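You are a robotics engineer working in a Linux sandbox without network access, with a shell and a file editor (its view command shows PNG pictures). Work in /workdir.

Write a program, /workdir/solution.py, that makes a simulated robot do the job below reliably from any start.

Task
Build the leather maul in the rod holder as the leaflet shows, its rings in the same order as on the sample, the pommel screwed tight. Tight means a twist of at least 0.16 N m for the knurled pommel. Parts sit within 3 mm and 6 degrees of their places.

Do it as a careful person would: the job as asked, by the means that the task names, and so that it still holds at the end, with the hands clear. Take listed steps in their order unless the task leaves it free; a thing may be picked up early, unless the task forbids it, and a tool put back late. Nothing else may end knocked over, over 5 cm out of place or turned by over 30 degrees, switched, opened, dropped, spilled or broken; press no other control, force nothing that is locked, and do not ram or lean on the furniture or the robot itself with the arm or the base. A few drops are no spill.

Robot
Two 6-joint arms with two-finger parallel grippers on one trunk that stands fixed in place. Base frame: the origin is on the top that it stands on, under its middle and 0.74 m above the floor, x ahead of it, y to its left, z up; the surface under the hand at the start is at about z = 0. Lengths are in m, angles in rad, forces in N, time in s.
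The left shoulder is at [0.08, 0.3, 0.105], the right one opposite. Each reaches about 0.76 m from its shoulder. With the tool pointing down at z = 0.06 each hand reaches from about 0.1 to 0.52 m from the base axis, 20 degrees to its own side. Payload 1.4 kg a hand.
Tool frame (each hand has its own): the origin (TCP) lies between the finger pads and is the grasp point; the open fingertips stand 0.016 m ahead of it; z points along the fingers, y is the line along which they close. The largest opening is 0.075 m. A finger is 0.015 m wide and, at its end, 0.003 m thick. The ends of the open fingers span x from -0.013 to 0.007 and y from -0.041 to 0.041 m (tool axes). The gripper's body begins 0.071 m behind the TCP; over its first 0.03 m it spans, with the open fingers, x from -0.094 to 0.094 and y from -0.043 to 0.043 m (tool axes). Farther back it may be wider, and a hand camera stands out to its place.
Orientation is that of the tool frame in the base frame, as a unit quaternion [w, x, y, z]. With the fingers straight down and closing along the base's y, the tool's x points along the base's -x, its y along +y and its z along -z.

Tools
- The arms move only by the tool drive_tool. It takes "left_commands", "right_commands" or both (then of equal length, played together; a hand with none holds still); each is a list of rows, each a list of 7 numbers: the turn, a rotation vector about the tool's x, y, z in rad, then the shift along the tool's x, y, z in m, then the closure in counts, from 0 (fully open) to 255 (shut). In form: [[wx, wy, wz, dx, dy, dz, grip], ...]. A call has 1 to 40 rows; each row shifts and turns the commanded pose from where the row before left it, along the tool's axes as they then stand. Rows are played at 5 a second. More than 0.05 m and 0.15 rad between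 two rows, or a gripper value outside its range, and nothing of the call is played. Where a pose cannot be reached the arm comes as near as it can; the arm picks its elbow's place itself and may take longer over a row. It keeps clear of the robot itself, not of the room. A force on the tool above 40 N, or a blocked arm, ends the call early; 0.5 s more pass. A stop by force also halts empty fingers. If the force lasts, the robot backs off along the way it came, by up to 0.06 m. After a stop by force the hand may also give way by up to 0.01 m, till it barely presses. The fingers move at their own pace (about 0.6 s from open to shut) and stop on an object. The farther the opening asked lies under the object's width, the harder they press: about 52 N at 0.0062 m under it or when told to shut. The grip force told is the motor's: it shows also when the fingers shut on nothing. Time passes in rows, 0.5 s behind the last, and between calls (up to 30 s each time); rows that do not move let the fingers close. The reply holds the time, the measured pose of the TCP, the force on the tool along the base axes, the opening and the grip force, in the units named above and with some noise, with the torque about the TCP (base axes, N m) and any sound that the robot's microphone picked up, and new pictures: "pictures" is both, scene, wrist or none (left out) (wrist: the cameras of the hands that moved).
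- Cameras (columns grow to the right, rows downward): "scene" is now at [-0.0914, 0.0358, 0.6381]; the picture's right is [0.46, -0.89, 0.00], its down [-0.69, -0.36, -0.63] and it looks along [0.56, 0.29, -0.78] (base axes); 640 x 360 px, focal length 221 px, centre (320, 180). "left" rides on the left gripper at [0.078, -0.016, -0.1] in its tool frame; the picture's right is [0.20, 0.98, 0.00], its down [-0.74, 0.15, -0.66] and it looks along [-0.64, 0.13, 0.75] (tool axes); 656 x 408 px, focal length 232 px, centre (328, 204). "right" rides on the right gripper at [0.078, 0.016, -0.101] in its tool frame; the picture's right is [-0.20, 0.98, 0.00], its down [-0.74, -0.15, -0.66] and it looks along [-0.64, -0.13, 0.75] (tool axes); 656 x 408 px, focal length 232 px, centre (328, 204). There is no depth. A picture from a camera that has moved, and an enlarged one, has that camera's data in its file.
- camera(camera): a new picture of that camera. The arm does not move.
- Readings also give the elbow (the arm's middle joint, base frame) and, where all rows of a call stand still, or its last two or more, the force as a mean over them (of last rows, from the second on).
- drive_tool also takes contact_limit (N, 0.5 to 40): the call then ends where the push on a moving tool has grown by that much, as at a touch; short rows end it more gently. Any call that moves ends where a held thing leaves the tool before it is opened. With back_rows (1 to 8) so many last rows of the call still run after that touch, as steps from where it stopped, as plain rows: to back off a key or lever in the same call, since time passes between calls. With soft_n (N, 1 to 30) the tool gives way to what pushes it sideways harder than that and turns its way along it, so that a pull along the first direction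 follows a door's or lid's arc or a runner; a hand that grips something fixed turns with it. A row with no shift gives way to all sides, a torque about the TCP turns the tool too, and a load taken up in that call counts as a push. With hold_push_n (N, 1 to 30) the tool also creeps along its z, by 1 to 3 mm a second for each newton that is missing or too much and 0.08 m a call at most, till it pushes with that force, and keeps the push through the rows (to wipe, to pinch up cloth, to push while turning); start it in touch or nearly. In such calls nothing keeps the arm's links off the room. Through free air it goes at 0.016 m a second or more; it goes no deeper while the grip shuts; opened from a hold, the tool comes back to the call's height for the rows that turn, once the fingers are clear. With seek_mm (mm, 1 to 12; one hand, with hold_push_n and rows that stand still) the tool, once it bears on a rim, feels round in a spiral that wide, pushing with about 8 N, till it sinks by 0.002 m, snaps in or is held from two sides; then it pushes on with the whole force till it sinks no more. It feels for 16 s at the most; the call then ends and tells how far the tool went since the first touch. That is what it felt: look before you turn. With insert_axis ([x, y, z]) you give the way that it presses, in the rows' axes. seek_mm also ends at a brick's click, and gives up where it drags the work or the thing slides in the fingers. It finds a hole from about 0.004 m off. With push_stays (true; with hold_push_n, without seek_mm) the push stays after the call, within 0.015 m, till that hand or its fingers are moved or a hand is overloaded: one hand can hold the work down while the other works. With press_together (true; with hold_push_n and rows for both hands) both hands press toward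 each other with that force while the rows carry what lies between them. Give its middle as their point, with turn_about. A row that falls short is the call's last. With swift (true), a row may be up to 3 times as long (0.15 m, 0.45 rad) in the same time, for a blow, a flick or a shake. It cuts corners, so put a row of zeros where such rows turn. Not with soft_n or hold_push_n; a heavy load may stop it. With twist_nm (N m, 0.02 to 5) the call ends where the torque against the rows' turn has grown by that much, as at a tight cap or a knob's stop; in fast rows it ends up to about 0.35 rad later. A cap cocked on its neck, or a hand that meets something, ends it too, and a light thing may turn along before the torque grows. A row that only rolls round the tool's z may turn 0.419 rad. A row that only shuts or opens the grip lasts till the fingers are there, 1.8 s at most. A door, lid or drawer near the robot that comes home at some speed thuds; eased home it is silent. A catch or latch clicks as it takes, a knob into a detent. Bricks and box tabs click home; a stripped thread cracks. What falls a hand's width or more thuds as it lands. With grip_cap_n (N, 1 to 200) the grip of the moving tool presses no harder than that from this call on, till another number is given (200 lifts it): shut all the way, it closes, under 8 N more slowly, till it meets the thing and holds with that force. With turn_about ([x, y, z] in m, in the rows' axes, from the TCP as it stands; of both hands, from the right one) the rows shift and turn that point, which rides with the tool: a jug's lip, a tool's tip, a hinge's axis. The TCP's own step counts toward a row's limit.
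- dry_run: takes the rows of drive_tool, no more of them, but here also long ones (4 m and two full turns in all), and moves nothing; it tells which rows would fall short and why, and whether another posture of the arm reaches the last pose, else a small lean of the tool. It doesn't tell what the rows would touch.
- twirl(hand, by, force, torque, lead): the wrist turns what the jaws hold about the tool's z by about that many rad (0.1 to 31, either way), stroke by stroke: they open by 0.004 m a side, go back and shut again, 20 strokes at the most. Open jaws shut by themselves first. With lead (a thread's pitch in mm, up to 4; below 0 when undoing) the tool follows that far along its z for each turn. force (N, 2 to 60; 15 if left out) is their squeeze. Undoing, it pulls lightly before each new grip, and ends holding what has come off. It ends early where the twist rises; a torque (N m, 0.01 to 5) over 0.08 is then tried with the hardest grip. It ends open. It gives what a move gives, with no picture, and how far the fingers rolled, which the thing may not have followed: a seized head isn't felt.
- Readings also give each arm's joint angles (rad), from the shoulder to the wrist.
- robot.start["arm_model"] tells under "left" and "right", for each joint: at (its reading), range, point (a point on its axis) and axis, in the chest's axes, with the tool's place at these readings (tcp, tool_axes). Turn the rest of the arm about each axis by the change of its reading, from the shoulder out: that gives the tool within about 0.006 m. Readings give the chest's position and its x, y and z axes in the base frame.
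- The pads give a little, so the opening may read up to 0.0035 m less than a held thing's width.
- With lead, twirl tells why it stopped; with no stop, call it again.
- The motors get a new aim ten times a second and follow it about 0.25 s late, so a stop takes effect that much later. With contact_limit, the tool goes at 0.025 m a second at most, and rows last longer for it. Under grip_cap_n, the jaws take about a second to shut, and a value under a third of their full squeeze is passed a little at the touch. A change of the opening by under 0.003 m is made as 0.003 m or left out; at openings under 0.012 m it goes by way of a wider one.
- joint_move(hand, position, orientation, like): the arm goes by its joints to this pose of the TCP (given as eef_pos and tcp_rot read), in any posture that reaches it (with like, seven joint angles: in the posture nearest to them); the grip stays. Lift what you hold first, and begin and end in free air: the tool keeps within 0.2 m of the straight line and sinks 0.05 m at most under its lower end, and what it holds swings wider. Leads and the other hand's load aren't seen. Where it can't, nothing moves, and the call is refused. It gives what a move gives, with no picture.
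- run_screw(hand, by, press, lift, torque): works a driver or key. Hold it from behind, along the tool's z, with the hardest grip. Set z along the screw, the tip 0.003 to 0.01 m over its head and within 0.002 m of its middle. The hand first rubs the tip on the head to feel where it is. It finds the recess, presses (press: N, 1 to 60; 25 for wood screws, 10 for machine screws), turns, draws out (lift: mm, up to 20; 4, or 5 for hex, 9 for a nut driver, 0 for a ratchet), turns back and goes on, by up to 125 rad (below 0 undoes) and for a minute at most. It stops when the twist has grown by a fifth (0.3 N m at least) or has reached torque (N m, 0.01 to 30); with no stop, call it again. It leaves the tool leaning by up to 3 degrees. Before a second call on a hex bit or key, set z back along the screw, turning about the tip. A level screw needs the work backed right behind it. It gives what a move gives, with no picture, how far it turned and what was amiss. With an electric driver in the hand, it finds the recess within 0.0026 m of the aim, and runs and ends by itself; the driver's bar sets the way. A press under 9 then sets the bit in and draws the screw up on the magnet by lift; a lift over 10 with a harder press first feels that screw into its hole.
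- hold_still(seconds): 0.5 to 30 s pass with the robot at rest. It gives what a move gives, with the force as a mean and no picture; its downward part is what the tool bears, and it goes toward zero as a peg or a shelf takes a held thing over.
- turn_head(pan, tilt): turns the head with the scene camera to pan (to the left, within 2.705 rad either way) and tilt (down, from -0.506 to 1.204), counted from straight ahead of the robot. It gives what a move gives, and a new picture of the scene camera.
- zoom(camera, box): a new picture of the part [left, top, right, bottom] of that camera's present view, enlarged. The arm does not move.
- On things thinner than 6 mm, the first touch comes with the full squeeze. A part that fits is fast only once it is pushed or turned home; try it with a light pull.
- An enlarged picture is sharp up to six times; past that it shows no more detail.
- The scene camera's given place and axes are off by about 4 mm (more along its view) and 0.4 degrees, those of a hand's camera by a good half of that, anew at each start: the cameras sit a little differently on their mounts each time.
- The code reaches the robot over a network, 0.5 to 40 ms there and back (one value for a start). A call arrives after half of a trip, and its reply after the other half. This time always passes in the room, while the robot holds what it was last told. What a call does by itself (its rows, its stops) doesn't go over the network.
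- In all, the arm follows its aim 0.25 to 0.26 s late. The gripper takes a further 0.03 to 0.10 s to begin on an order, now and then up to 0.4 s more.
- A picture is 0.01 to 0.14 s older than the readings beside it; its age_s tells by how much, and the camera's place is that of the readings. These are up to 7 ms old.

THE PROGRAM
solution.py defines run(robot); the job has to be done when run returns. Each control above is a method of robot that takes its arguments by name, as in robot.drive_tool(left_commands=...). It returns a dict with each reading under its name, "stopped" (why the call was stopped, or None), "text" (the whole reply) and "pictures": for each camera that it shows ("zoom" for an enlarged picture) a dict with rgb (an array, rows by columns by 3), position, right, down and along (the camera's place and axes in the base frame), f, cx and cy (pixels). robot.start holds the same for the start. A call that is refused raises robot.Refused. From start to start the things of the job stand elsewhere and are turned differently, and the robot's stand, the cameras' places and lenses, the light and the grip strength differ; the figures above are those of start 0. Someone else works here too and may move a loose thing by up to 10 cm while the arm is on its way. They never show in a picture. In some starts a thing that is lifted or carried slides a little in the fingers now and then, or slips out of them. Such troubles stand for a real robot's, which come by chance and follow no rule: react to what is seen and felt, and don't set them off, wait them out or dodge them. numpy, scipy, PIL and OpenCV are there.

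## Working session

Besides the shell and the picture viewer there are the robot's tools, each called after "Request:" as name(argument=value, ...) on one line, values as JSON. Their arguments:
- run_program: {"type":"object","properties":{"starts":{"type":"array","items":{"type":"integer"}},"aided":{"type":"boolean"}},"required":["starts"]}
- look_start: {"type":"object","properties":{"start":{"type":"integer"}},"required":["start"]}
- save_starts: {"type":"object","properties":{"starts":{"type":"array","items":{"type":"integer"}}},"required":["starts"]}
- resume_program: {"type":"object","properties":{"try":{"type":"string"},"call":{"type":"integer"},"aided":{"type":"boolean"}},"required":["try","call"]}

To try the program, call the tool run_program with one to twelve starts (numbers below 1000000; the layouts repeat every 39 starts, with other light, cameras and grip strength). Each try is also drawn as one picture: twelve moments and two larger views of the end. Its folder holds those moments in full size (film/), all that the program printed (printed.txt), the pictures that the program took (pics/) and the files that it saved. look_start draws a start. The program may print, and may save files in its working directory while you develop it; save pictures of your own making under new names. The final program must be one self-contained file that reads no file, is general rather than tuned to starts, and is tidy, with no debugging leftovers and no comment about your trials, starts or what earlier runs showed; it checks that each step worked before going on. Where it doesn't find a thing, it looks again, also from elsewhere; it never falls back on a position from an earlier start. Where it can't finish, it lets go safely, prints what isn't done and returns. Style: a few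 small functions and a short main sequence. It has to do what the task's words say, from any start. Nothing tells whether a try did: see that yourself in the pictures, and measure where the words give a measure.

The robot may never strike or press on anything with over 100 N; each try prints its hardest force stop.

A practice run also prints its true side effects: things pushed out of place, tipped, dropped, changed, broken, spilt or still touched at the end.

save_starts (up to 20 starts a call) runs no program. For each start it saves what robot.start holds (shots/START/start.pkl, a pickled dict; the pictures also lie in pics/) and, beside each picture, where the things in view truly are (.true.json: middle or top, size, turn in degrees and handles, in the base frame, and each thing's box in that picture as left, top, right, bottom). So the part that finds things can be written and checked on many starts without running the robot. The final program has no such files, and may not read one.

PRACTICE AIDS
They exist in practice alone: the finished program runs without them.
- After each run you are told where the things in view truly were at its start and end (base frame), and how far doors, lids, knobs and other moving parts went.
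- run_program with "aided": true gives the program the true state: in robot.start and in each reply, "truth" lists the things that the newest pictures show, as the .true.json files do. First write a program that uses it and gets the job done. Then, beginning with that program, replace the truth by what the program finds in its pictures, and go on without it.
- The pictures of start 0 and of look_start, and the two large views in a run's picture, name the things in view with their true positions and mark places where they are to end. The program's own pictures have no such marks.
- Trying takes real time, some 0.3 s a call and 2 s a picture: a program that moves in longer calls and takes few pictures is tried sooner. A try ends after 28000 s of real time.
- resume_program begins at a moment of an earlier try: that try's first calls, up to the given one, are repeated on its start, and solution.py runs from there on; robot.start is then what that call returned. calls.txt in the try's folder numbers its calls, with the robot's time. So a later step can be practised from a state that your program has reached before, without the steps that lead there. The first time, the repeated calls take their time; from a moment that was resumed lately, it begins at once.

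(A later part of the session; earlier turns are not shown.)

```bash
cd /workdir; cat src/40_survey.py src/50_bench.py
```

```text
# ---------------------------------------------------------------- finding things on the bench

LEVEL = .015
PEG = .0105


def overhead(pictures):
    """A view straight down, a pixel to the mm, pieced from a wide picture and enlargements of it."""
    eye, size = pictures[0].pose.p, (1700, 800)
    view = dict(position=eye, right=[0, -1, 0], down=[-1, 0, 0], along=[0, 0, -1],
                f=(eye[2] - LEVEL) / MM, cx=(.85 - eye[1]) / MM, cy=(.75 - eye[0]) / MM)
    axes = np.transpose([view["right"], view["down"], view["along"]])

    def lens(f, cx, cy):
        return np.array([[f, 0, cx - .5], [0, f, cy - .5], [0, 0, 1]])

    layers = []
    for picture in pictures:
        warp = lens(picture.f, *picture.centre) @ picture.pose.R.T @ axes @ np.linalg.inv(lens(view["f"], view["cx"], view["cy"]))
        margin = np.minimum.outer(*(np.bartlett(n) * n for n in picture.size[::-1]))
        layer = np.dstack([picture.rgb, margin]).astype("f4")
        ahead = np.add.outer(warp[2, 1] * np.arange(size[1]), warp[2, 0] * np.arange(size[0])) + warp[2, 2] > 0
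        layers.append(cv2.warpPerspective(layer, warp, size, flags=cv2.INTER_LINEAR | cv2.WARP_INVERSE_MAP) * ahead[..., None])
    wide = layers[0][..., :3]
    total, weight = wide * 1e-3, np.full(wide.shape, 1e-3)
    for layer in layers[1:]:
        shown, margin = layer[..., 3] > 4, np.maximum(layer[..., 3:] - 4, 0)
        total += layer[..., :3] * margin * wide[shown].sum(0) / (layer[shown, :3].sum(0) + 1)
        weight += margin
    return Picture(dict(view, rgb=total / weight))


def tint(rgb, wood):
    """Colour against the wood's, as logarithms: red to green, green to blue, and a third of the lightness."""
    return np.log((rgb + 8) / (wood + 8)) @ np.float32([[1, 0, 0], [-1, 1, 1 / 3], [0, -1, 0]])


class Scan:
    """The edges and colours in an overhead view, from which each thing is wiped once it is found."""

    def __init__(self, view, wood):
        self.edges = [(view.grain(1) * np.exp(-k * np.pi / 4 * 1j)).real.clip(0).astype("f4") for k in range(8)]
        self.view, self.colours = view, tint(cv2.blur(view.rgb.astype("f4"), (3, 3)), wood).astype("f4")
        self.open, self.covers = (view.rgb.max(2) > 0).astype("u1"), []

    def patch(self, points):
        hull = cv2.convexHull(self.view.project(points).clip(-1e4, 1e4).astype("i4"))
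        return cv2.fillConvexPoly(np.zeros_like(self.open), hull, 1)

    def wipe(self, thing):
        self.covers.append((thing.kind.shape, thing.pose))
        for solid in thing.kind.shape:
            self.open[cv2.dilate(self.patch(thing.pose @ solid.corners()), np.ones((5, 5))) > 0] = 0

    def wipe_arm(self, arm):
        points, radii, _ = arm.body(arm.q, arm.opening)
        for point, radius in zip(points[0], radii):
            if point[2] < self.view.pose.p[2] - .1:
                self.open[self.patch(point + .9 * radius * circle(np.arange(16) * .39)) > 0] = 0

    def areas(self, mask):
        """The pixels of a mask's two largest areas."""
        mask = cv2.morphologyEx(mask * self.open, cv2.MORPH_OPEN, np.ones((9, 9)))
        labels = ndimage.label(cv2.dilate(mask, np.ones((25, 25))))[0] * mask
        return [np.argwhere(labels == k)[:, ::-1] for k in np.argsort(-np.bincount(labels[labels > 0], minlength=3))[:2]]

    def search(self, kind, attitudes, step=.004):
        """Poses all over the bench at which a kind's outline lies on edges of its colour, with their scores, the best first."""
        tinted = (kind.off_colour(self.colours) < .12).astype("u1") if kind.tints else self.open
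        mask = self.open * cv2.dilate(cv2.erode(tinted, np.ones((2, 2))), np.ones((8, 8)))
        edges = np.array([cv2.dilate(way * mask, cv2.getStructuringElement(cv2.MORPH_ELLIPSE, (5, 5))) for way in self.edges])
        cells, offsets = np.mgrid[.05:.7:.2, -.7:.8:.2].transpose(1, 2, 0), np.arange(-.1, .0999, step)
        scores = np.zeros((len(attitudes), cells.shape[0], len(offsets), cells.shape[1], len(offsets)))
        for k, i, j in np.ndindex(len(attitudes), *cells.shape[:2]):
            pose = attitudes[k] + np.r_[cells[i, j], 0]
            points, along = outline(self.view, kind.shape, pose, (), border=-200)
            pixels = self.view.project((pose @ points)[:, None] + offsets[:, None] * FLAT).clip(0, self.view.size - 1).astype(int)
            ways = np.round(np.arctan2(along[:, 1], along[:, 0]) * 8 / np.pi).astype(int) % 8
            scores[k, i, :, j] = edges[ways[:, None, None], pixels[:, :, None, 1], pixels[:, None, :, 0]].sum(0) / max(len(ways), 50)
        scores = scores.reshape(len(attitudes), len(cells) * len(offsets), -1)
        best = cv2.GaussianBlur(scores.max(0), (3, 3), .5)
        spots = np.argwhere(best == ndimage.maximum_filter(best, 7))
        return [(best[i, j], attitudes[scores[:, i, j].argmax()] + np.r_[cells[0, 0] - .1 + [i * step, j * step], 0])
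                for i, j in spots[np.argsort(-best[tuple(spots.T)])[:kind.count + 4]]]

    def fixture(self, kind, guesses, spin, shift=.004):
        """The best match for a thing that stands flat on the bench."""
        pose, quality = max((fit(self.view, kind.shape, pose, shift * FLAT, 0, spin) for pose in guesses), key=lambda pair: pair[1])
        if quality < .2:
            raise Trouble(f"the {kind.name} is not in sight")
        return Thing(kind, pose, quality=quality)


def headings(first, last, step, pose=Pose(np.zeros(3))):
    return [pose.turned(turn(UP * yaw * DEG), np.zeros(3)) for yaw in range(first, last, step)]


def box(name, low, high):
    low, high = np.array(low), np.array(high)
    return Thing(Kind(name, [Slab(*(high - low) / MM)]), Pose(np.r_[(low + high)[:2] / 2, low[2]]))


def find_top(scan):
    """The wooden top, from its far left corner."""
    wooden = cv2.erode((norm(scan.colours * [1, 1, .3]) < .08).astype("u1"), np.ones((5, 5)))
    corner = scan.view.spot(np.array([np.argmax(wooden.mean(0) > .12), np.argmax(wooden.mean(1) > .05)]) - 2, 0)
    return box("bench", corner - [.9, 1.16, .1], corner)


def find_leaflet(scan, top):
    paper = (scan.colours[..., 2] > 0) & (scan.colours[..., 1] < -.07)
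    pixels = scan.areas(cv2.dilate(paper * scan.patch(top.corners), np.ones((5, 5))))[0]
    if len(pixels) < 20000:
        raise Trouble("the leaflet is not in sight")
    left, right = (scan.view.spot(pixels[(pixels @ [side, 2]).argmax()] - [2 * side, 2], 0) for side in (-1, 1))
    R = align(np.array([0., 1., 0.]), left - right) @ turn([0, -60 * DEG, 0])
    return Thing(LEAFLET, Pose((left + right) / 2 + R[:, 0] * .152, R))


def find_mats(scan):
    for pixels in scan.areas(norm((scan.colours - [.025, -.06, -.11]) * [1, 1.2, .5]) < .055):
        if len(pixels) > 10000:
            middle = scan.view.spot((pixels.min(0) + pixels.max(0)) / 2, MAT.height) * FLAT
            guesses = [pose + middle + shift for pose in headings(-4, 5, 4) for shift in .014 * circle(np.arange(4) * np.pi / 2)]
            yield scan.fixture(MAT, guesses, .03, .01)


def find_fixtures(scan, top):
    leaflet = find_leaflet(scan, top)
    scan.wipe(leaflet)
    holder = scan.fixture(HOLDER, [pose for _, pose in scan.search(HOLDER, headings(-45, 45, 15))], .06)
    socket = scan.fixture(Kind("socket", SOCKET), [holder.pose @ pose for pose in headings(0, 60, 30)], .02, .001)
    holder.pose.R = holder.pose.R @ turn(UP * np.pi / 2 * (np.cos(6 * turn_vector(holder.pose.R.T @ socket.pose.R)[2]) < 0))
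    sample = scan.fixture(SAMPLE, [pose for _, pose in scan.search(SAMPLE, headings(0, 1, 1))], 0)
    scan.wipe(sample)
    pedestal = scan.fixture(PEDESTAL, [pose + sample.pose.p for pose in headings(-45, 45, 15)], .1)
    return [holder, sample, pedestal, leaflet, *find_mats(scan)]


def ground(fixed, points):
    """The height of the bench, or of a mat or a plate, under some points."""
    return np.max([thing.kind.shape[0].height * MM * (thing.distance(points * FLAT + UP * MM) < 0)
                   for thing in fixed if thing.kind in (MAT, HOLDER, PEDESTAL)], 0)


def resting(fixed, kind, place):
    """How a round thing can rest at a place: flat, or leaning on an edge."""
    around, radius = circle(np.arange(36) * np.pi / 18), kind.shape[0].r[0]
    heights = ground(fixed, place + radius * around)
    step, share = heights.max(), np.mean(heights > 0)
    levels = [step] * int(share > .35) + [0] * int(share < .25)
    poses = [Pose(place * FLAT + UP * (level + PEG * (kind is WASHER))) for level in levels]
    if 0 < share < .75:
        slope = np.arcsin(min(step / radius / (1 + max(np.cos(np.pi * share), 0)), .7))
        poses.append(Pose(place * FLAT + UP * radius * np.sin(slope), turn(np.cross(unit(heights @ around), UP) * slope)))
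    return poses


def settle(scan, fixed, kind, guess):
    """Fits a part where a search has seen it, resting on whatever is there."""
    view, rim, fits = scan.view, UP * min(kind.height, .015), []
    pixel = view.project(guess @ rim)
    for pose in resting(fixed, kind, guess.p):
        pose += view.spot(pixel, (pose @ rim)[2]) - pose @ rim
        fits.append(fit(view, kind.shape, pose, .003 * FLAT, .12 * (pose.axis[2] < 1)))
    if max(quality for _, quality in fits) < .6:
        fits.append(fit(view, kind.shape, guess, .003 * FLAT, .15))
    pose, quality = max(fits, key=lambda pair: pair[1] + .05 * (pair[0].axis[2] == 1) - (pair[0].axis[2] < .75))
    face = pose @ (rim + circle(np.arange(24) * .26) * kind.radius * .8)
    colour = np.median(sample(scan.colours, view.project(face)), 0)
    return Thing(kind, pose, colour, quality - max(kind.off_colour(colour) - .07, 0) * 2)


def find_round(scan, fixed, wanted):
    """The round things that lie flat or lean on an edge."""
    attitudes = [Pose(UP * .007)] + headings(0, 360, 90, Pose(UP * .007, turn([.42, 0, 0])))
    hits = [(score, kind, pose) for kind in wanted for score, pose in scan.search(kind, attitudes)]
    found = []
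    for part in sorted((settle(scan, fixed, kind, pose) for score, kind, pose in hits if score > .42), key=lambda part: -part.quality):
        pixel = scan.view.project(part.middle)
        if part.quality > .33 and all(norm(scan.view.project(other.middle) - pixel) > 22 for other in found):
            found.append(part)
    return found


def lying(step):
    """Attitudes of the rod as it lies on its flange and its tip."""
    R = turn([0, np.pi / 2 + np.arctan2(.026 - .005, .226 - .015), 0])
    return headings(0, 360, step, Pose(-UP * (R @ [.026, 0, .015])[2], R))


def find_rod(scan, fixed):
    """The rod, standing or else lying."""
    view, fits = scan.view, []
    for _, pose in scan.search(ROD, [Pose(UP * .004)])[:3]:
        foot = view.spot(view.project(pose.p), ground(fixed, pose.p + .01 * circle(np.arange(6))).max())
        fits += [fit(view, ROD.shape, Pose(foot, turn(UP * spin)), .003 * FLAT, .005, .1) for spin in (0, .5)]
    if max(quality for _, quality in fits) < .5:
        head = Kind("head", ROD.shape[1:2] + [Solid([(5, 15), (5, 70)])], STEEL)
        for _, pose in scan.search(head, lying(10)):
            fits += [fit(view, ROD.shape, Pose(pose.p, pose.R @ turn(UP * spin)), leeway(pose.p - view.pose.p, .003, .003), .06, .15, scan.covers)
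                     for spin in (0, .5)]
    pose, quality = max(fits, key=lambda pair: pair[1])
    return [Thing(ROD, pose, quality=quality)] * (quality > .3)


def photograph(robot):
    """A wide picture of the bench and enlargements of all its parts."""
    wide = Picture(robot.turn_head(pan=0., tilt=1.)["pictures"]["scene"])
    spots = np.array([(x, y, 0) for x in (.15, .46) for y in (.52, .175, -.175, -.52)])
    return [wide] + [enlarge(robot, "scene", wide, wide.project(spot), (wide.pose.inverse @ spot)[2] * 1050 / wide.f) for spot in spots]


def find_room(top, holder):
    """The walls at the bench's far and left edges, and the shelf that overhangs its right side."""
    (x, y, _), (front, middle, _) = top.corners.max(0), holder.pose.p
    return [box("back wall", (x + .01, -2, 0), (2, 2, 2)), box("left wall", (-1, y, 0), (2, 2, 2)),
            box("shelf", (front + .165, -2, .39), (2, middle - .22, 1))]


def leather(colour):
    return min(LEATHERS, key=lambda name: unlike(colour, LEATHERS[name]))


def band_colour(picture, wood, pose, height):
    """The colour of a stack of rings at some height."""
    eye = pose.inverse @ picture.pose.p
    points = circle(np.arctan2(eye[1], eye[0]) + np.linspace(-.7, .7, 15)) * RING.radius + UP * height
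    return np.median(tint(sample(picture.rgb.astype("f4"), picture.project(pose @ points)), wood), 0)


def exposure(picture, wide):
    """How much brighter an enlargement is than the picture that it is cut from."""
    pixels = np.mgrid[.1:.9:20j, .1:.9:20j].reshape(2, -1).T * picture.size
    points = picture.pose @ np.c_[pixels - picture.centre, np.full(len(pixels), picture.f)]
    return np.mean(sample(picture.rgb.astype("f4"), pixels), 0) / np.mean(sample(wide.rgb.astype("f4"), wide.project(points)), 0)


def ring_order(robot, wide, wood, pose):
    """The leathers of the sample's rings, from the bottom up."""
    picture = enlarge(robot, "scene", wide, wide.project(pose @ (UP * .17)), min(1200 / wide.f, 6))
    pose = certain(fit(picture, SAMPLE.shape, pose, .003 * FLAT), SAMPLE.name, .25)
    heights = SAMPLE.shape[2].z[0] + (np.arange(RING.count) + .5) * RING.height
    return [leather(band_colour(picture, wood * exposure(picture, wide), pose, height)) for height in heights]


# ---------------------------------------------------------------- what stands where, and ways round it

HOVER = .055


class Bench:
    """Both arms and all that is known to stand round them."""

    def __init__(self, robot):
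        self.robot, self.arms = robot, [Arm(robot, hand) for hand in ("left", "right")]
        self.fixed, self.loose, self.built, self.empty, self.order = [], [], [], [], []
        self.setbacks, self.random, self.sightings = 0, np.random.default_rng(0), {}

    def whim(self):
        """A chance cost, so that a step that has failed is tried in another way."""
        return self.random.random() * min(self.setbacks, 3)

    def other(self, arm):
        return self.arms[arm is self.arms[0]]

    def park(self):
        for arm in self.arms:
            self.travel(arm, PARKED)

    def add(self, kind):
        self.built.append(Thing(kind, next_seat(self)))
        self.setbacks = 0

    def survey(self):
        """Looks at the whole bench from the head, with the arms parked."""
        pictures = photograph(self.robot)
        self.wide, view = pictures[0], overhead(pictures)
        self.wood = np.median(view.rgb[550:700, 700:1000], (0, 1))
        scan = Scan(view, self.wood)
        if not self.order:
            self.top, self.fixed = find_top(scan), []
            self.blind(scan)
            fixtures = find_fixtures(scan, self.top)
            self.holder, self.sample, self.pedestal = fixtures[:3]
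            self.fixed = [self.top, *fixtures, *find_room(self.top, self.holder), *MOUNTS]
            self.order = ring_order(self.robot, self.wide, self.wood, self.sample.pose)
        self.loose = []
        for thing in self.spot(scan, [kind for kind in (*PARTS, STAND) if self.missing(kind)]):
            self.loose += [thing] * bool(self.missing(thing.kind))

    def look_around(self, kind):
        """Looks for a kind of part with the hands' cameras, and pauses after each view."""
        for (swing, roll), arm in itertools.product(((45, -90), (0, -90), (-45, 90), (0, 90), (-60, -90), (90, 90)), self.arms):
            side = np.sign(arm.pivots[0, 1]) * DEG
            R = pointing(swing * side, 35 * DEG) @ turn(UP * roll * side)
            q = arm.solve(Pose(arm.pivots[0] * FLAT + .2 * circle(swing * side) + UP * .28, R))
            if self.gaps(arm, q, WIDEST, None, self.obstacles(arm, parked=True)).min() > .02:
                self.travel(arm, q)
                wide = Picture(self.robot.camera(camera=arm.hand)["pictures"][arm.hand])
                view = overhead([wide] + [enlarge(self.robot, arm.hand, wide, wide.size * k, 1.9) for k in np.ndindex(2, 2)])
                spots = np.mgrid[0:.5:.01, -.7:.7:.01, 0:1].reshape(3, -1).T
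                colours = sample(view.rgb.astype("f4"), view.project(spots[(self.top.distance(spots) < MM) & (ground(self.fixed, spots) == 0)]))
                scan = Scan(view, np.median(colours[colours.min(1) > 0], 0))
                for thing in self.spot(scan, [kind]):
                    apart = all(other.distance(thing.middle) > .025 for other in self.loose if other.kind is kind)
                    self.loose += [thing] * (apart and thing.quality > .5)
                yield

    def blind(self, scan):
        """Wipes what is not loose from a scan."""
        corners = self.top.corners[:4]
        scan.open &= scan.patch(np.vstack([corners, corners + [.3, 0, 0]]))
        for arm in self.arms:
            scan.wipe_arm(arm)
        for thing in [*MOUNTS, *self.built, *(thing for thing in self.fixed if thing.kind in (SAMPLE, LEAFLET))]:
            scan.wipe(thing)

    def spot(self, scan, kinds):
        """The things of some kinds in a scan, the most certain first; less certain where a hand has found nothing."""
        self.blind(scan)
        seen = find_rod(scan, self.fixed) if ROD in kinds else []
        for thing in (Thing(Kind("boss", HOLDER.shape[1:]), self.holder.pose), self.pedestal, *seen):
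            scan.wipe(thing)
        seen += find_round(scan, self.fixed, [kind for kind in kinds if kind is not ROD])
        for thing in seen:
            thing.quality -= .2 * sum(norm(thing.middle - place) < .015 for place in self.empty)
            thing.quality *= self.top.distance(thing.middle * FLAT) < MM
        return sorted((thing for thing in seen if thing.quality > .3), key=lambda thing: -thing.quality)

    def missing(self, kind):
        return kind.count - sum(thing.kind is kind for thing in self.loose + self.built)

    def gaps(self, arm, qs, opening, held, things):
        """For some postures, how far the arm stays from each thing, and last from itself."""
        points, radii, links = arm.body(qs, opening, held)
        gaps = [(thing.distance(points[:, links > 0]) - radii[links > 0]).min(1) for thing in things]
        near, far = links < 2, links > 2
        own = norm(points[:, near, None] - points[:, None, far]) - radii[near, None] - radii[far]
        wrist = ((points[:, links == 4][:, 0] - arm.pivots[0]) * circle((np.atleast_2d(qs)[:, 0]) * arm.axes[0, 2])).sum(1)
        return np.array(gaps + [np.minimum(own.min((1, 2)) + .005, wrist - .055)])

    def obstacles(self, arm, parked=False):
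        """All that an arm must keep off, with the other arm as it stands or as it would be parked."""
        other = self.other(arm)
        return self.fixed + self.loose + self.built + [other.balls(PARKED if parked else other.q)]

    def clear(self, arm, postures, things):
        """Whether a way through some postures keeps a margin, which may shrink toward its ends."""
        qs = np.vstack([np.linspace(a, b, int(span(a, b) / .02) + 2) for a, b in zip(postures, postures[1:])])
        gaps = self.gaps(arm, qs, max(arm.opening, arm.width), arm.held, things)
        along = np.r_[0, np.cumsum(span(qs[1:], qs[:-1]))]
        ramps = np.minimum(gaps[:, :1] + .12 * along, gaps[:, -1:] + .12 * (along[-1] - along))
        return (gaps >= np.minimum(ramps - .003, .025)).all()

    def route(self, arm, goal, things):
        """Postures that lead to a goal: straight, or by way of one or two others."""
        if self.clear(arm, [arm.q, goal], things):
            return [goal]
        random = np.random.default_rng(0)
        ways = arm.q + np.sort(random.random((600, 2, 1)), 1) * (goal - arm.q)
        ways += random.normal(size=(600, 2, 6)) * [.3, .4, .4, .4, .3, .4] * random.random((600, 1, 1)) * 1.5
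        ways[:300, 1] = ways[:300, 0]
        ways = ways.clip(arm.range[:, 0] + .06, arm.range[:, 1] - .06)
        free = self.gaps(arm, ways.reshape(-1, 6), max(arm.opening, arm.width), arm.held, things).min(0) > .025
        ways = [[arm.q, *way, goal] for way in ways[free.reshape(-1, 2).all(1)]] + [[arm.q, PARKED, PARKED, goal]]
        ways.sort(key=lambda way: sum(map(span, way, way[1:])))
        return next((way[1:] for way in ways if self.clear(arm, way, things)), None)

    def travel(self, arm, goal):
        """Moves an arm to a posture; the other one gives way if need be."""
        if goal is None:
            raise Trouble("a pose is out of reach")
        if span(arm.q, goal) < .025:
            return
        things = self.obstacles(arm)
        crowded = self.gaps(arm, goal, WIDEST, arm.held, things[-1:])[0, 0] < .05 and span(self.other(arm).q, PARKED) > .025
        way = None if crowded else self.route(arm, goal, things)
        for mover in (self.other(arm), arm):
            if way is None and goal is not PARKED:
                self.travel(mover, PARKED)
                way = self.route(arm, goal, self.obstacles(arm))
        if way is None:
            raise Trouble(f"the {arm.hand} arm has no free way")
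        arm.bear(goal)
        arm.refuge = None
        arm.follow([q for a, b in zip([arm.q] + way, way) if span(a, b) for q in arm.sweep(a, b)])

    def reaches(self, arm, place, hold, lifts, things, step=15):
        """The tool's poses round a place's axis at which it holds a thing there, with their costs, the best first."""
        poses = [place @ spin @ hold.pose.inverse for spin in headings(0, 360, step)]
        ways = [(pose, [pose + UP * lift for lift in lifts] + [pose + standoff(hold.kind, pose)]) for pose in poses]
        found = [(pose, [arm.solve(stop, 4 * DEG) for stop in way]) for pose, way in ways if arm.solve(way[0]) is not None]
        found = [(pose, qs) for pose, qs in found if all(q is not None for q in qs)]
        if not found:
            return []
        qs = np.array([qs for _, qs in found])
        gaps = self.gaps(arm, qs.reshape(-1, 6), gape(hold.kind), None, things).reshape(-1, *qs.shape[:2]).min(2)
        below = [isinstance(thing, Thing) and thing.corners[:, 2].max() < place.p[2] + .002 for thing in things] + [False]
        room = gaps[~np.array(below)].min(0)
        strain = (((qs - arm.range.mean(1)) / np.ptp(arm.range, axis=1) * 2) ** 4)[..., 1:].sum(2).max(1)
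        costs = strain + 2 * (1 - room / .02).clip(0) ** 2 + .2 * abs(qs[:, 0, 5])
        return sorted(((cost, pose) for cost, (pose, _), gap in zip(costs, found, gaps.min(0)) if gap > 0), key=lambda pair: pair[0])


def gape(kind):
    return min(2 * kind.waist + .026, WIDEST)


def standoff(kind, pose):
    """The way back from a pose at which the fingers are round a part."""
    return -pose.axis * .07 if kind is ROD else UP * HOVER


def span(a, b):
    """About how far the hand goes between two postures."""
    return norm((b - a) * [.45, .45, .35, .25, .2, .12])
```

```bash
cd /workdir; cat src/55_plan.py src/60_pick.py
```

```text
# ---------------------------------------------------------------- choosing a hand and a grip

SEAT = .021
PROTRUSION = .066
BITES = {DISC: (2, 6), COLLAR: (0, 2), RING: (0, 3), WASHER: (-3, 0), POMMEL: (4, 8)}


def holds(kind):
    """Ways to hold a kind of part, as its pose in the tool's frame, with their costs."""
    if kind is ROD:
        for lean, height in [*itertools.product((62, 68, 76, 86, 100, 116), (.062, .054, .07, .1)), (53, .14), (45, .155)]:
            R = pointing(0, lean * DEG)
            yield abs(height - .06) * 30 + abs(lean - 62) / 30, Thing(kind, Pose(UP * height - R @ [0, 0, .004], R).inverse)
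        return
    for lean, bite in itertools.product((35, 29, 40, 45, 15, 0, -15, -28, -38), BITES[kind]):
        R = pointing(0, lean * DEG)
        corner = np.array([-.002 * np.sign(lean), 0, bite * MM])
        yield abs(lean - 35) / 15 + (bite != BITES[kind][0]), Thing(kind, Pose(corner - R @ FINGER[2 + (lean <= 0)], R).inverse)


def next_seat(bench):
    """Where the next part comes to rest."""
    height = SEAT + ROD.shape[1].z[-1] + sum(part.kind.height for part in bench.built[1:]) if bench.built else SEAT
    return bench.holder.pose + UP * height


def tip_of(bench):
    return Pose(bench.holder.pose.p + UP * (SEAT + ROD.height))


def plunge(bench):
    """How far down the rod a hand can bring the next part."""
    return np.clip(tip_of(bench).p[2] - next_seat(bench).p[2], .018, PROTRUSION) - .009


def stations(bench, arm, hold, step=15):
    """The tool's poses at which a held part stands in the socket or on the rod's tip."""
    things = [thing for thing in bench.obstacles(arm, parked=True) if thing not in bench.built[:1]]
    if hold.kind is ROD:
        arm.view.pose = arm.mount
        nearer = unit((hold.pose.inverse @ arm.mount.p) * FLAT) * .02
        in_sight = arm.view.shows(arm.view.project(hold.pose @ (nearer - UP * .003)))
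        return bench.reaches(arm, next_seat(bench), hold, (0, HOVER), things, step) if in_sight else []
    return bench.reaches(arm, tip_of(bench), hold, (0, -plunge(bench)), things, step)


def picks(bench, parts, ways):
    """The picks (part, arm, hold, tool's pose) of some parts in some ways (cost, arm, hold), the best first."""
    found = []
    for part, (cost, arm, hold) in itertools.product(parts, ways):
        things = [thing for thing in bench.obstacles(arm, parked=True) if thing is not part]
        if norm((part.pose.p - arm.pivots[0]) * FLAT) < .75:
            cost += 3 * max(.6 - part.quality, 0) + bench.whim()
            options = bench.reaches(arm, part.pose, hold, (.004, .025, HOVER), things)
            found += [(cost + extra + bench.whim(), part, arm, hold, pose) for extra, pose in options]
    for _, part, arm, hold, pose in sorted(found, key=lambda pick: pick[0])[:60]:
        if arm.allowed(pose) and arm.allowed(pose + standoff(part.kind, pose)):
            yield part, arm, hold, pose


def serving(bench, kind):
    """The ways (cost, arm, hold) in which a kind of part can be brought to its place."""
    least = 5 if kind is ROD else 1
    ways = [(cost, arm, hold, stations(bench, arm, hold)) for arm in bench.arms for cost, hold in holds(kind)]
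    ways = [(cost + found[least - 1][0], arm, hold) for cost, arm, hold, found in ways if len(found) >= least]
    return sorted(ways, key=lambda way: way[0])


def free_poses(bench, part, attitudes, arms):
    """Poses at which a part could rest on level ground with room round it, the handiest for some arms first."""
    others = [other for other in bench.fixed + bench.loose + bench.built if other not in (part, bench.top) and other.kind is not MAT]
    spots = np.mgrid[.12:.5:.03, -.6:.7:.03, 0:1].reshape(3, -1).T
    spots[:, 2] = ground(bench.fixed, spots)
    found = []
    for attitude in attitudes:
        points = spots[:, None] + attitude @ np.vstack([np.linspace(UP * solid.z[0], UP * solid.z[-1], 12) + solid.r.max() * circle(np.arange(12) * 2.6)
                                                        for solid in part.kind.shape])
        room = np.min([other.distance(points) for other in others], (0, 2))
        around = points[:, :, None] * FLAT + .015 * circle(np.arange(4) * np.pi / 2)
        level = (np.ptp(ground(bench.fixed, around), axis=(1, 2)) == 0) & (bench.top.distance(around).max((1, 2)) < MM)
        costs = sum((norm((spots - arm.pivots[0]) * FLAT) - .36) ** 2 for arm in arms) - room.clip(0, .06) / 4
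        found += [(cost, attitude + spot) for cost, spot in zip(costs[level & (room > .025)], spots[level & (room > .025)])]
    return [pose for _, pose in sorted(found, key=lambda pair: pair[0])]


def set_down(bench, part, arm, hold, then):
    """Where to put a part so that it can be picked up in one of some ways: the part as it would be, and the tool's pose."""
    things, arms = [thing for thing in bench.obstacles(arm, parked=True) if thing is not part], {arm, *(way[1] for way in then[:1])}
    for attitudes in [headings(0, 1, 1)] + [lying(30)] * (part.kind is ROD):
        for pose in free_poses(bench, part, attitudes, arms)[:40 * len(attitudes)]:
            thing = Thing(part.kind, pose, part.colour)
            options = [pose for _, pose in bench.reaches(arm, pose, hold, (.01, HOVER), things)[:1] if arm.allowed(pose)]
            if options and (not then or any(picks(bench, [thing], then[:12]))):
                return thing, options[0]


def confusion(bench, eye):
    """A cost for a view in which the sample stands behind the rod."""
    return max(1 - angle((tip_of(bench).p - eye) * FLAT, (bench.sample.pose.p - eye) * FLAT) / (15 * DEG), 0)


def watch_posture(bench, arm):
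    """A posture from which an arm's camera sees the rod's tip across the other hand's line of sight."""
    tip, things, worker = tip_of(bench).p, bench.obstacles(arm), bench.other(arm)
    line, spots = unit(worker.pose.axis * FLAT), tip + .02 * circle(np.arange(4) * np.pi / 2)
    options = []
    for swing, radius, yaw, lean in itertools.product(range(-90, 91, 15), (.2, .27, .34), (0, -25, 25, -50, 50), (55, 65)):
        heading = arm.bearing(tip) + swing * DEG
        pose = Pose(arm.pivots[0] * FLAT + radius * circle(heading) + UP * .32, pointing(heading + yaw * DEG, lean * DEG))
        eye = pose @ arm.mount
        right, down, along = eye.inverse @ tip
        in_view = abs(right) < .9 * along and .2 * along + .06 < -down < .85 * along - .04
        q = arm.solve(pose, 4 * DEG) if in_view and norm(pose.p - tip) > .14 else None
        if q is not None:
            cost = abs(unit((tip - eye.p) * FLAT) @ line) + 2 * norm(tip - eye.p) + radius + .2 * span(arm.q, q) + abs(yaw) / 300
            options.append((cost + confusion(bench, eye.p) + .3 * bench.whim(), q, eye.p))
    for _, q, eye in sorted(options, key=lambda option: option[0]):
        if bench.gaps(arm, q, WIDEST, None, things).min() > .025 and things[-1].distance(arm.forward(q).p) > .09:
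            if not things[-1].hides(spots, eye).any() and bench.gaps(arm, q, WIDEST, None, things[-1:])[0, 0] > .06:
                return q


# ---------------------------------------------------------------- picking up and putting down

def slack(across, height, tilt=.02, spin=.1):
    return np.array([across * MM, across * MM, height * MM, tilt, tilt, spin])


def mate(hold, near, place):
    """The tool's pose, close to another, at which what it holds stands at a place."""
    R = align(near.R @ hold.pose.axis, place.axis) @ near.R
    return Pose(place.p - R @ hold.pose.p, R)


def rise(arm):
    """Draws a hand up and back from where it starts, over the standing rod and under the shelf."""
    steps = [(0, .15, 5), (0, .215, 21), (0, .3, 42)] if arm.hand == "left" else [(0, .125, 25), (.05, .2, 38), (.07, .3, 45)]
    arm.drive([Pose(arm.pose.p * FLAT + [-back, 0, height], pointing(0, lean * DEG)) for back, height, lean in steps])
    arm.follow(arm.sweep(arm.q, PARKED))


def locate(bench, arm, part, shift, tilt, zoom):
    """The pose of a part as the hand's camera sees it."""
    if part.kind is ROD:
        picture, shape = arm.look(part.pose @ (UP * .035), zoom * .7), ROD.shape[1:]
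    else:
        picture, shape = arm.look(part.middle, zoom), part.kind.shape
    pose, quality = fit(picture, shape, part.pose, shift, tilt, covers=[arm.fingers()])
    if quality < .4:
        bench.empty.append(part.middle)
        raise Trouble(f"the {part.kind.name} is not where it was")
    return pose


def way_out(bench, arm):
    """Straight up, or else low along the rod's length if it lies under something."""
    lift, back = arm.pose + UP * HOVER, -(arm.pose @ arm.held.pose).axis * FLAT * .13
    tall = [thing for thing in bench.fixed if thing.kind in (LEAFLET, SAMPLE)]
    corners = np.vstack([Thing(arm.held.kind, pose @ arm.held.pose).corners for pose in (lift, arm.pose + UP * HOVER / 2)])
    if min(thing.distance(corners).min() for thing in tall) < .01 and arm.held.kind is ROD:
        return [arm.pose + UP * .02, arm.pose + UP * .03 + back, lift + back]
    return [lift]


def pick(bench, part, arm, hold, pose):
    """Finds a part with the hand's camera, grips it and lifts it."""
    away, expected = standoff(part.kind, pose), part.middle
    arm.opening = gape(part.kind)
    bench.travel(arm, arm.solve(pose + away))
    part.pose = locate(bench, arm, part, leeway(UP, .008, .011), .06, 2.5)
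    if norm(part.middle - expected) > .035:
        raise Trouble(f"the {part.kind.name} has been moved")
    arm.refuge = mate(hold, pose, part.pose) + away
    arm.glide([arm.refuge + away * share for share in (-.15, -.6)], .02)
    part.pose = locate(bench, arm, part, .003, .03, 3.5)
    goal = mate(hold, pose, part.pose)
    arm.glide([goal + away * .33, goal + away * .1], .008)
    arm.nudge(goal + UP * .003, hold.pose @ (UP * norm(hold.pose.p)), slack(1.2, 1.5, .03), 3)
    arm.glide([goal + UP * -.003], .004)
    arm.jaws(0, grip_cap_n=part.kind.squeeze)
    check_grip(arm, part.kind)
    bench.loose.remove(part)
    arm.held, arm.refuge = Thing(part.kind, hold.pose, part.colour), None
    arm.bear(arm.q)
    arm.glide(way_out(bench, arm), .015)
    check_grip(arm, part.kind)


def check_grip(arm, kind):
    if abs(arm.width - 2 * kind.waist + .001) > .005:
        raise Trouble(f"the {kind.name} is not in the fingers")


def see_held(arm, picture, slide, covers=()):
    """Measures how a part sits in the fingers, where it may have slid by about so much, and gives its pose."""
    kind, guess, covers = arm.held.kind, arm.pose @ arm.held.pose, [arm.fingers(), *covers]
    check_grip(arm, kind)
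    if kind is ROD:
        spins, shift = headings(-30, 30, 15) if slide > .005 else headings(0, 1, 1), leeway(guess.axis, slide, min(slide, .004))
        fits = [fit(picture, kind.shape, guess @ spin, shift, min(10 * slide, .08), min(20 * slide, .12), covers) for spin in spins]
    else:
        fits = [fit(picture, kind.shape, guess, leeway(arm.pose.R[:, 1], slide / 2, slide), (.02, 30 * slide), covers=covers)]
    arm.held.pose = arm.pose.inverse @ certain(max(fits, key=lambda pair: pair[1]), f"{kind.name} in the fingers", .4)
    return arm.pose @ arm.held.pose


def inspect(arm):
    """Looks for a part in the fingers after it has been carried."""
    if arm.held.kind is ROD:
        return see_held(arm, arm.look(arm.pose @ arm.held.pose @ (UP * .01), 1.6), .02)
    return see_held(arm, arm.look(arm.pose @ arm.held.middle, 3), .005)


def release(arm):
    """Opens the fingers and draws them clear of what they held."""
    kind = arm.held.kind
    arm.jaws(gape(kind))
    arm.held = None
    arm.bear(arm.q)
    arm.glide([arm.pose + standoff(kind, arm.pose)], .02)


def put_down(bench, arm, then=()):
    """Stands what a hand holds on a free place."""
    with suppress(Trouble):
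        inspect(arm)
    found = set_down(bench, arm.held, arm, arm.held, then)
    if not found:
        raise Trouble(f"there is no place for the {arm.held.kind.name}")
    thing, pose = found
    bench.travel(arm, arm.solve(pose + UP * HOVER))
    with suppress(Trouble):
        inspect(arm)
    pose = mate(arm.held, pose, thing.pose)
    arm.glide([pose + UP * .015])
    arm.nudge(pose + UP * .013, arm.held.pose.p, slack(4, 3, .015), 2)
    arm.press(-UP, 2, 3)
    bench.loose.append(thing)
    release(arm)


def fetch(bench, parts, ways):
    """Picks up one of some parts in one of some ways, if need be after bringing it within reach. Gives the arm."""
    choice = next(picks(bench, parts, ways), None)
    if choice is None:
        relays = picks(bench, parts, [(cost, arm, hold) for arm in bench.arms for cost, hold in holds(parts[0].kind)])
        relay = next((relay for relay in itertools.islice(relays, 12) if set_down(bench, *relay[:3], ways)), None)
        if relay:
            pick(bench, *relay)
            put_down(bench, relay[1], ways)
            choice = next(picks(bench, bench.loose[-1:], ways), None)
    if choice is None:
        bench.empty += [part.middle for part in parts]
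        raise Trouble(f"the {parts[0].kind.name} is out of reach")
    pick(bench, *choice)
    return choice[1]
```

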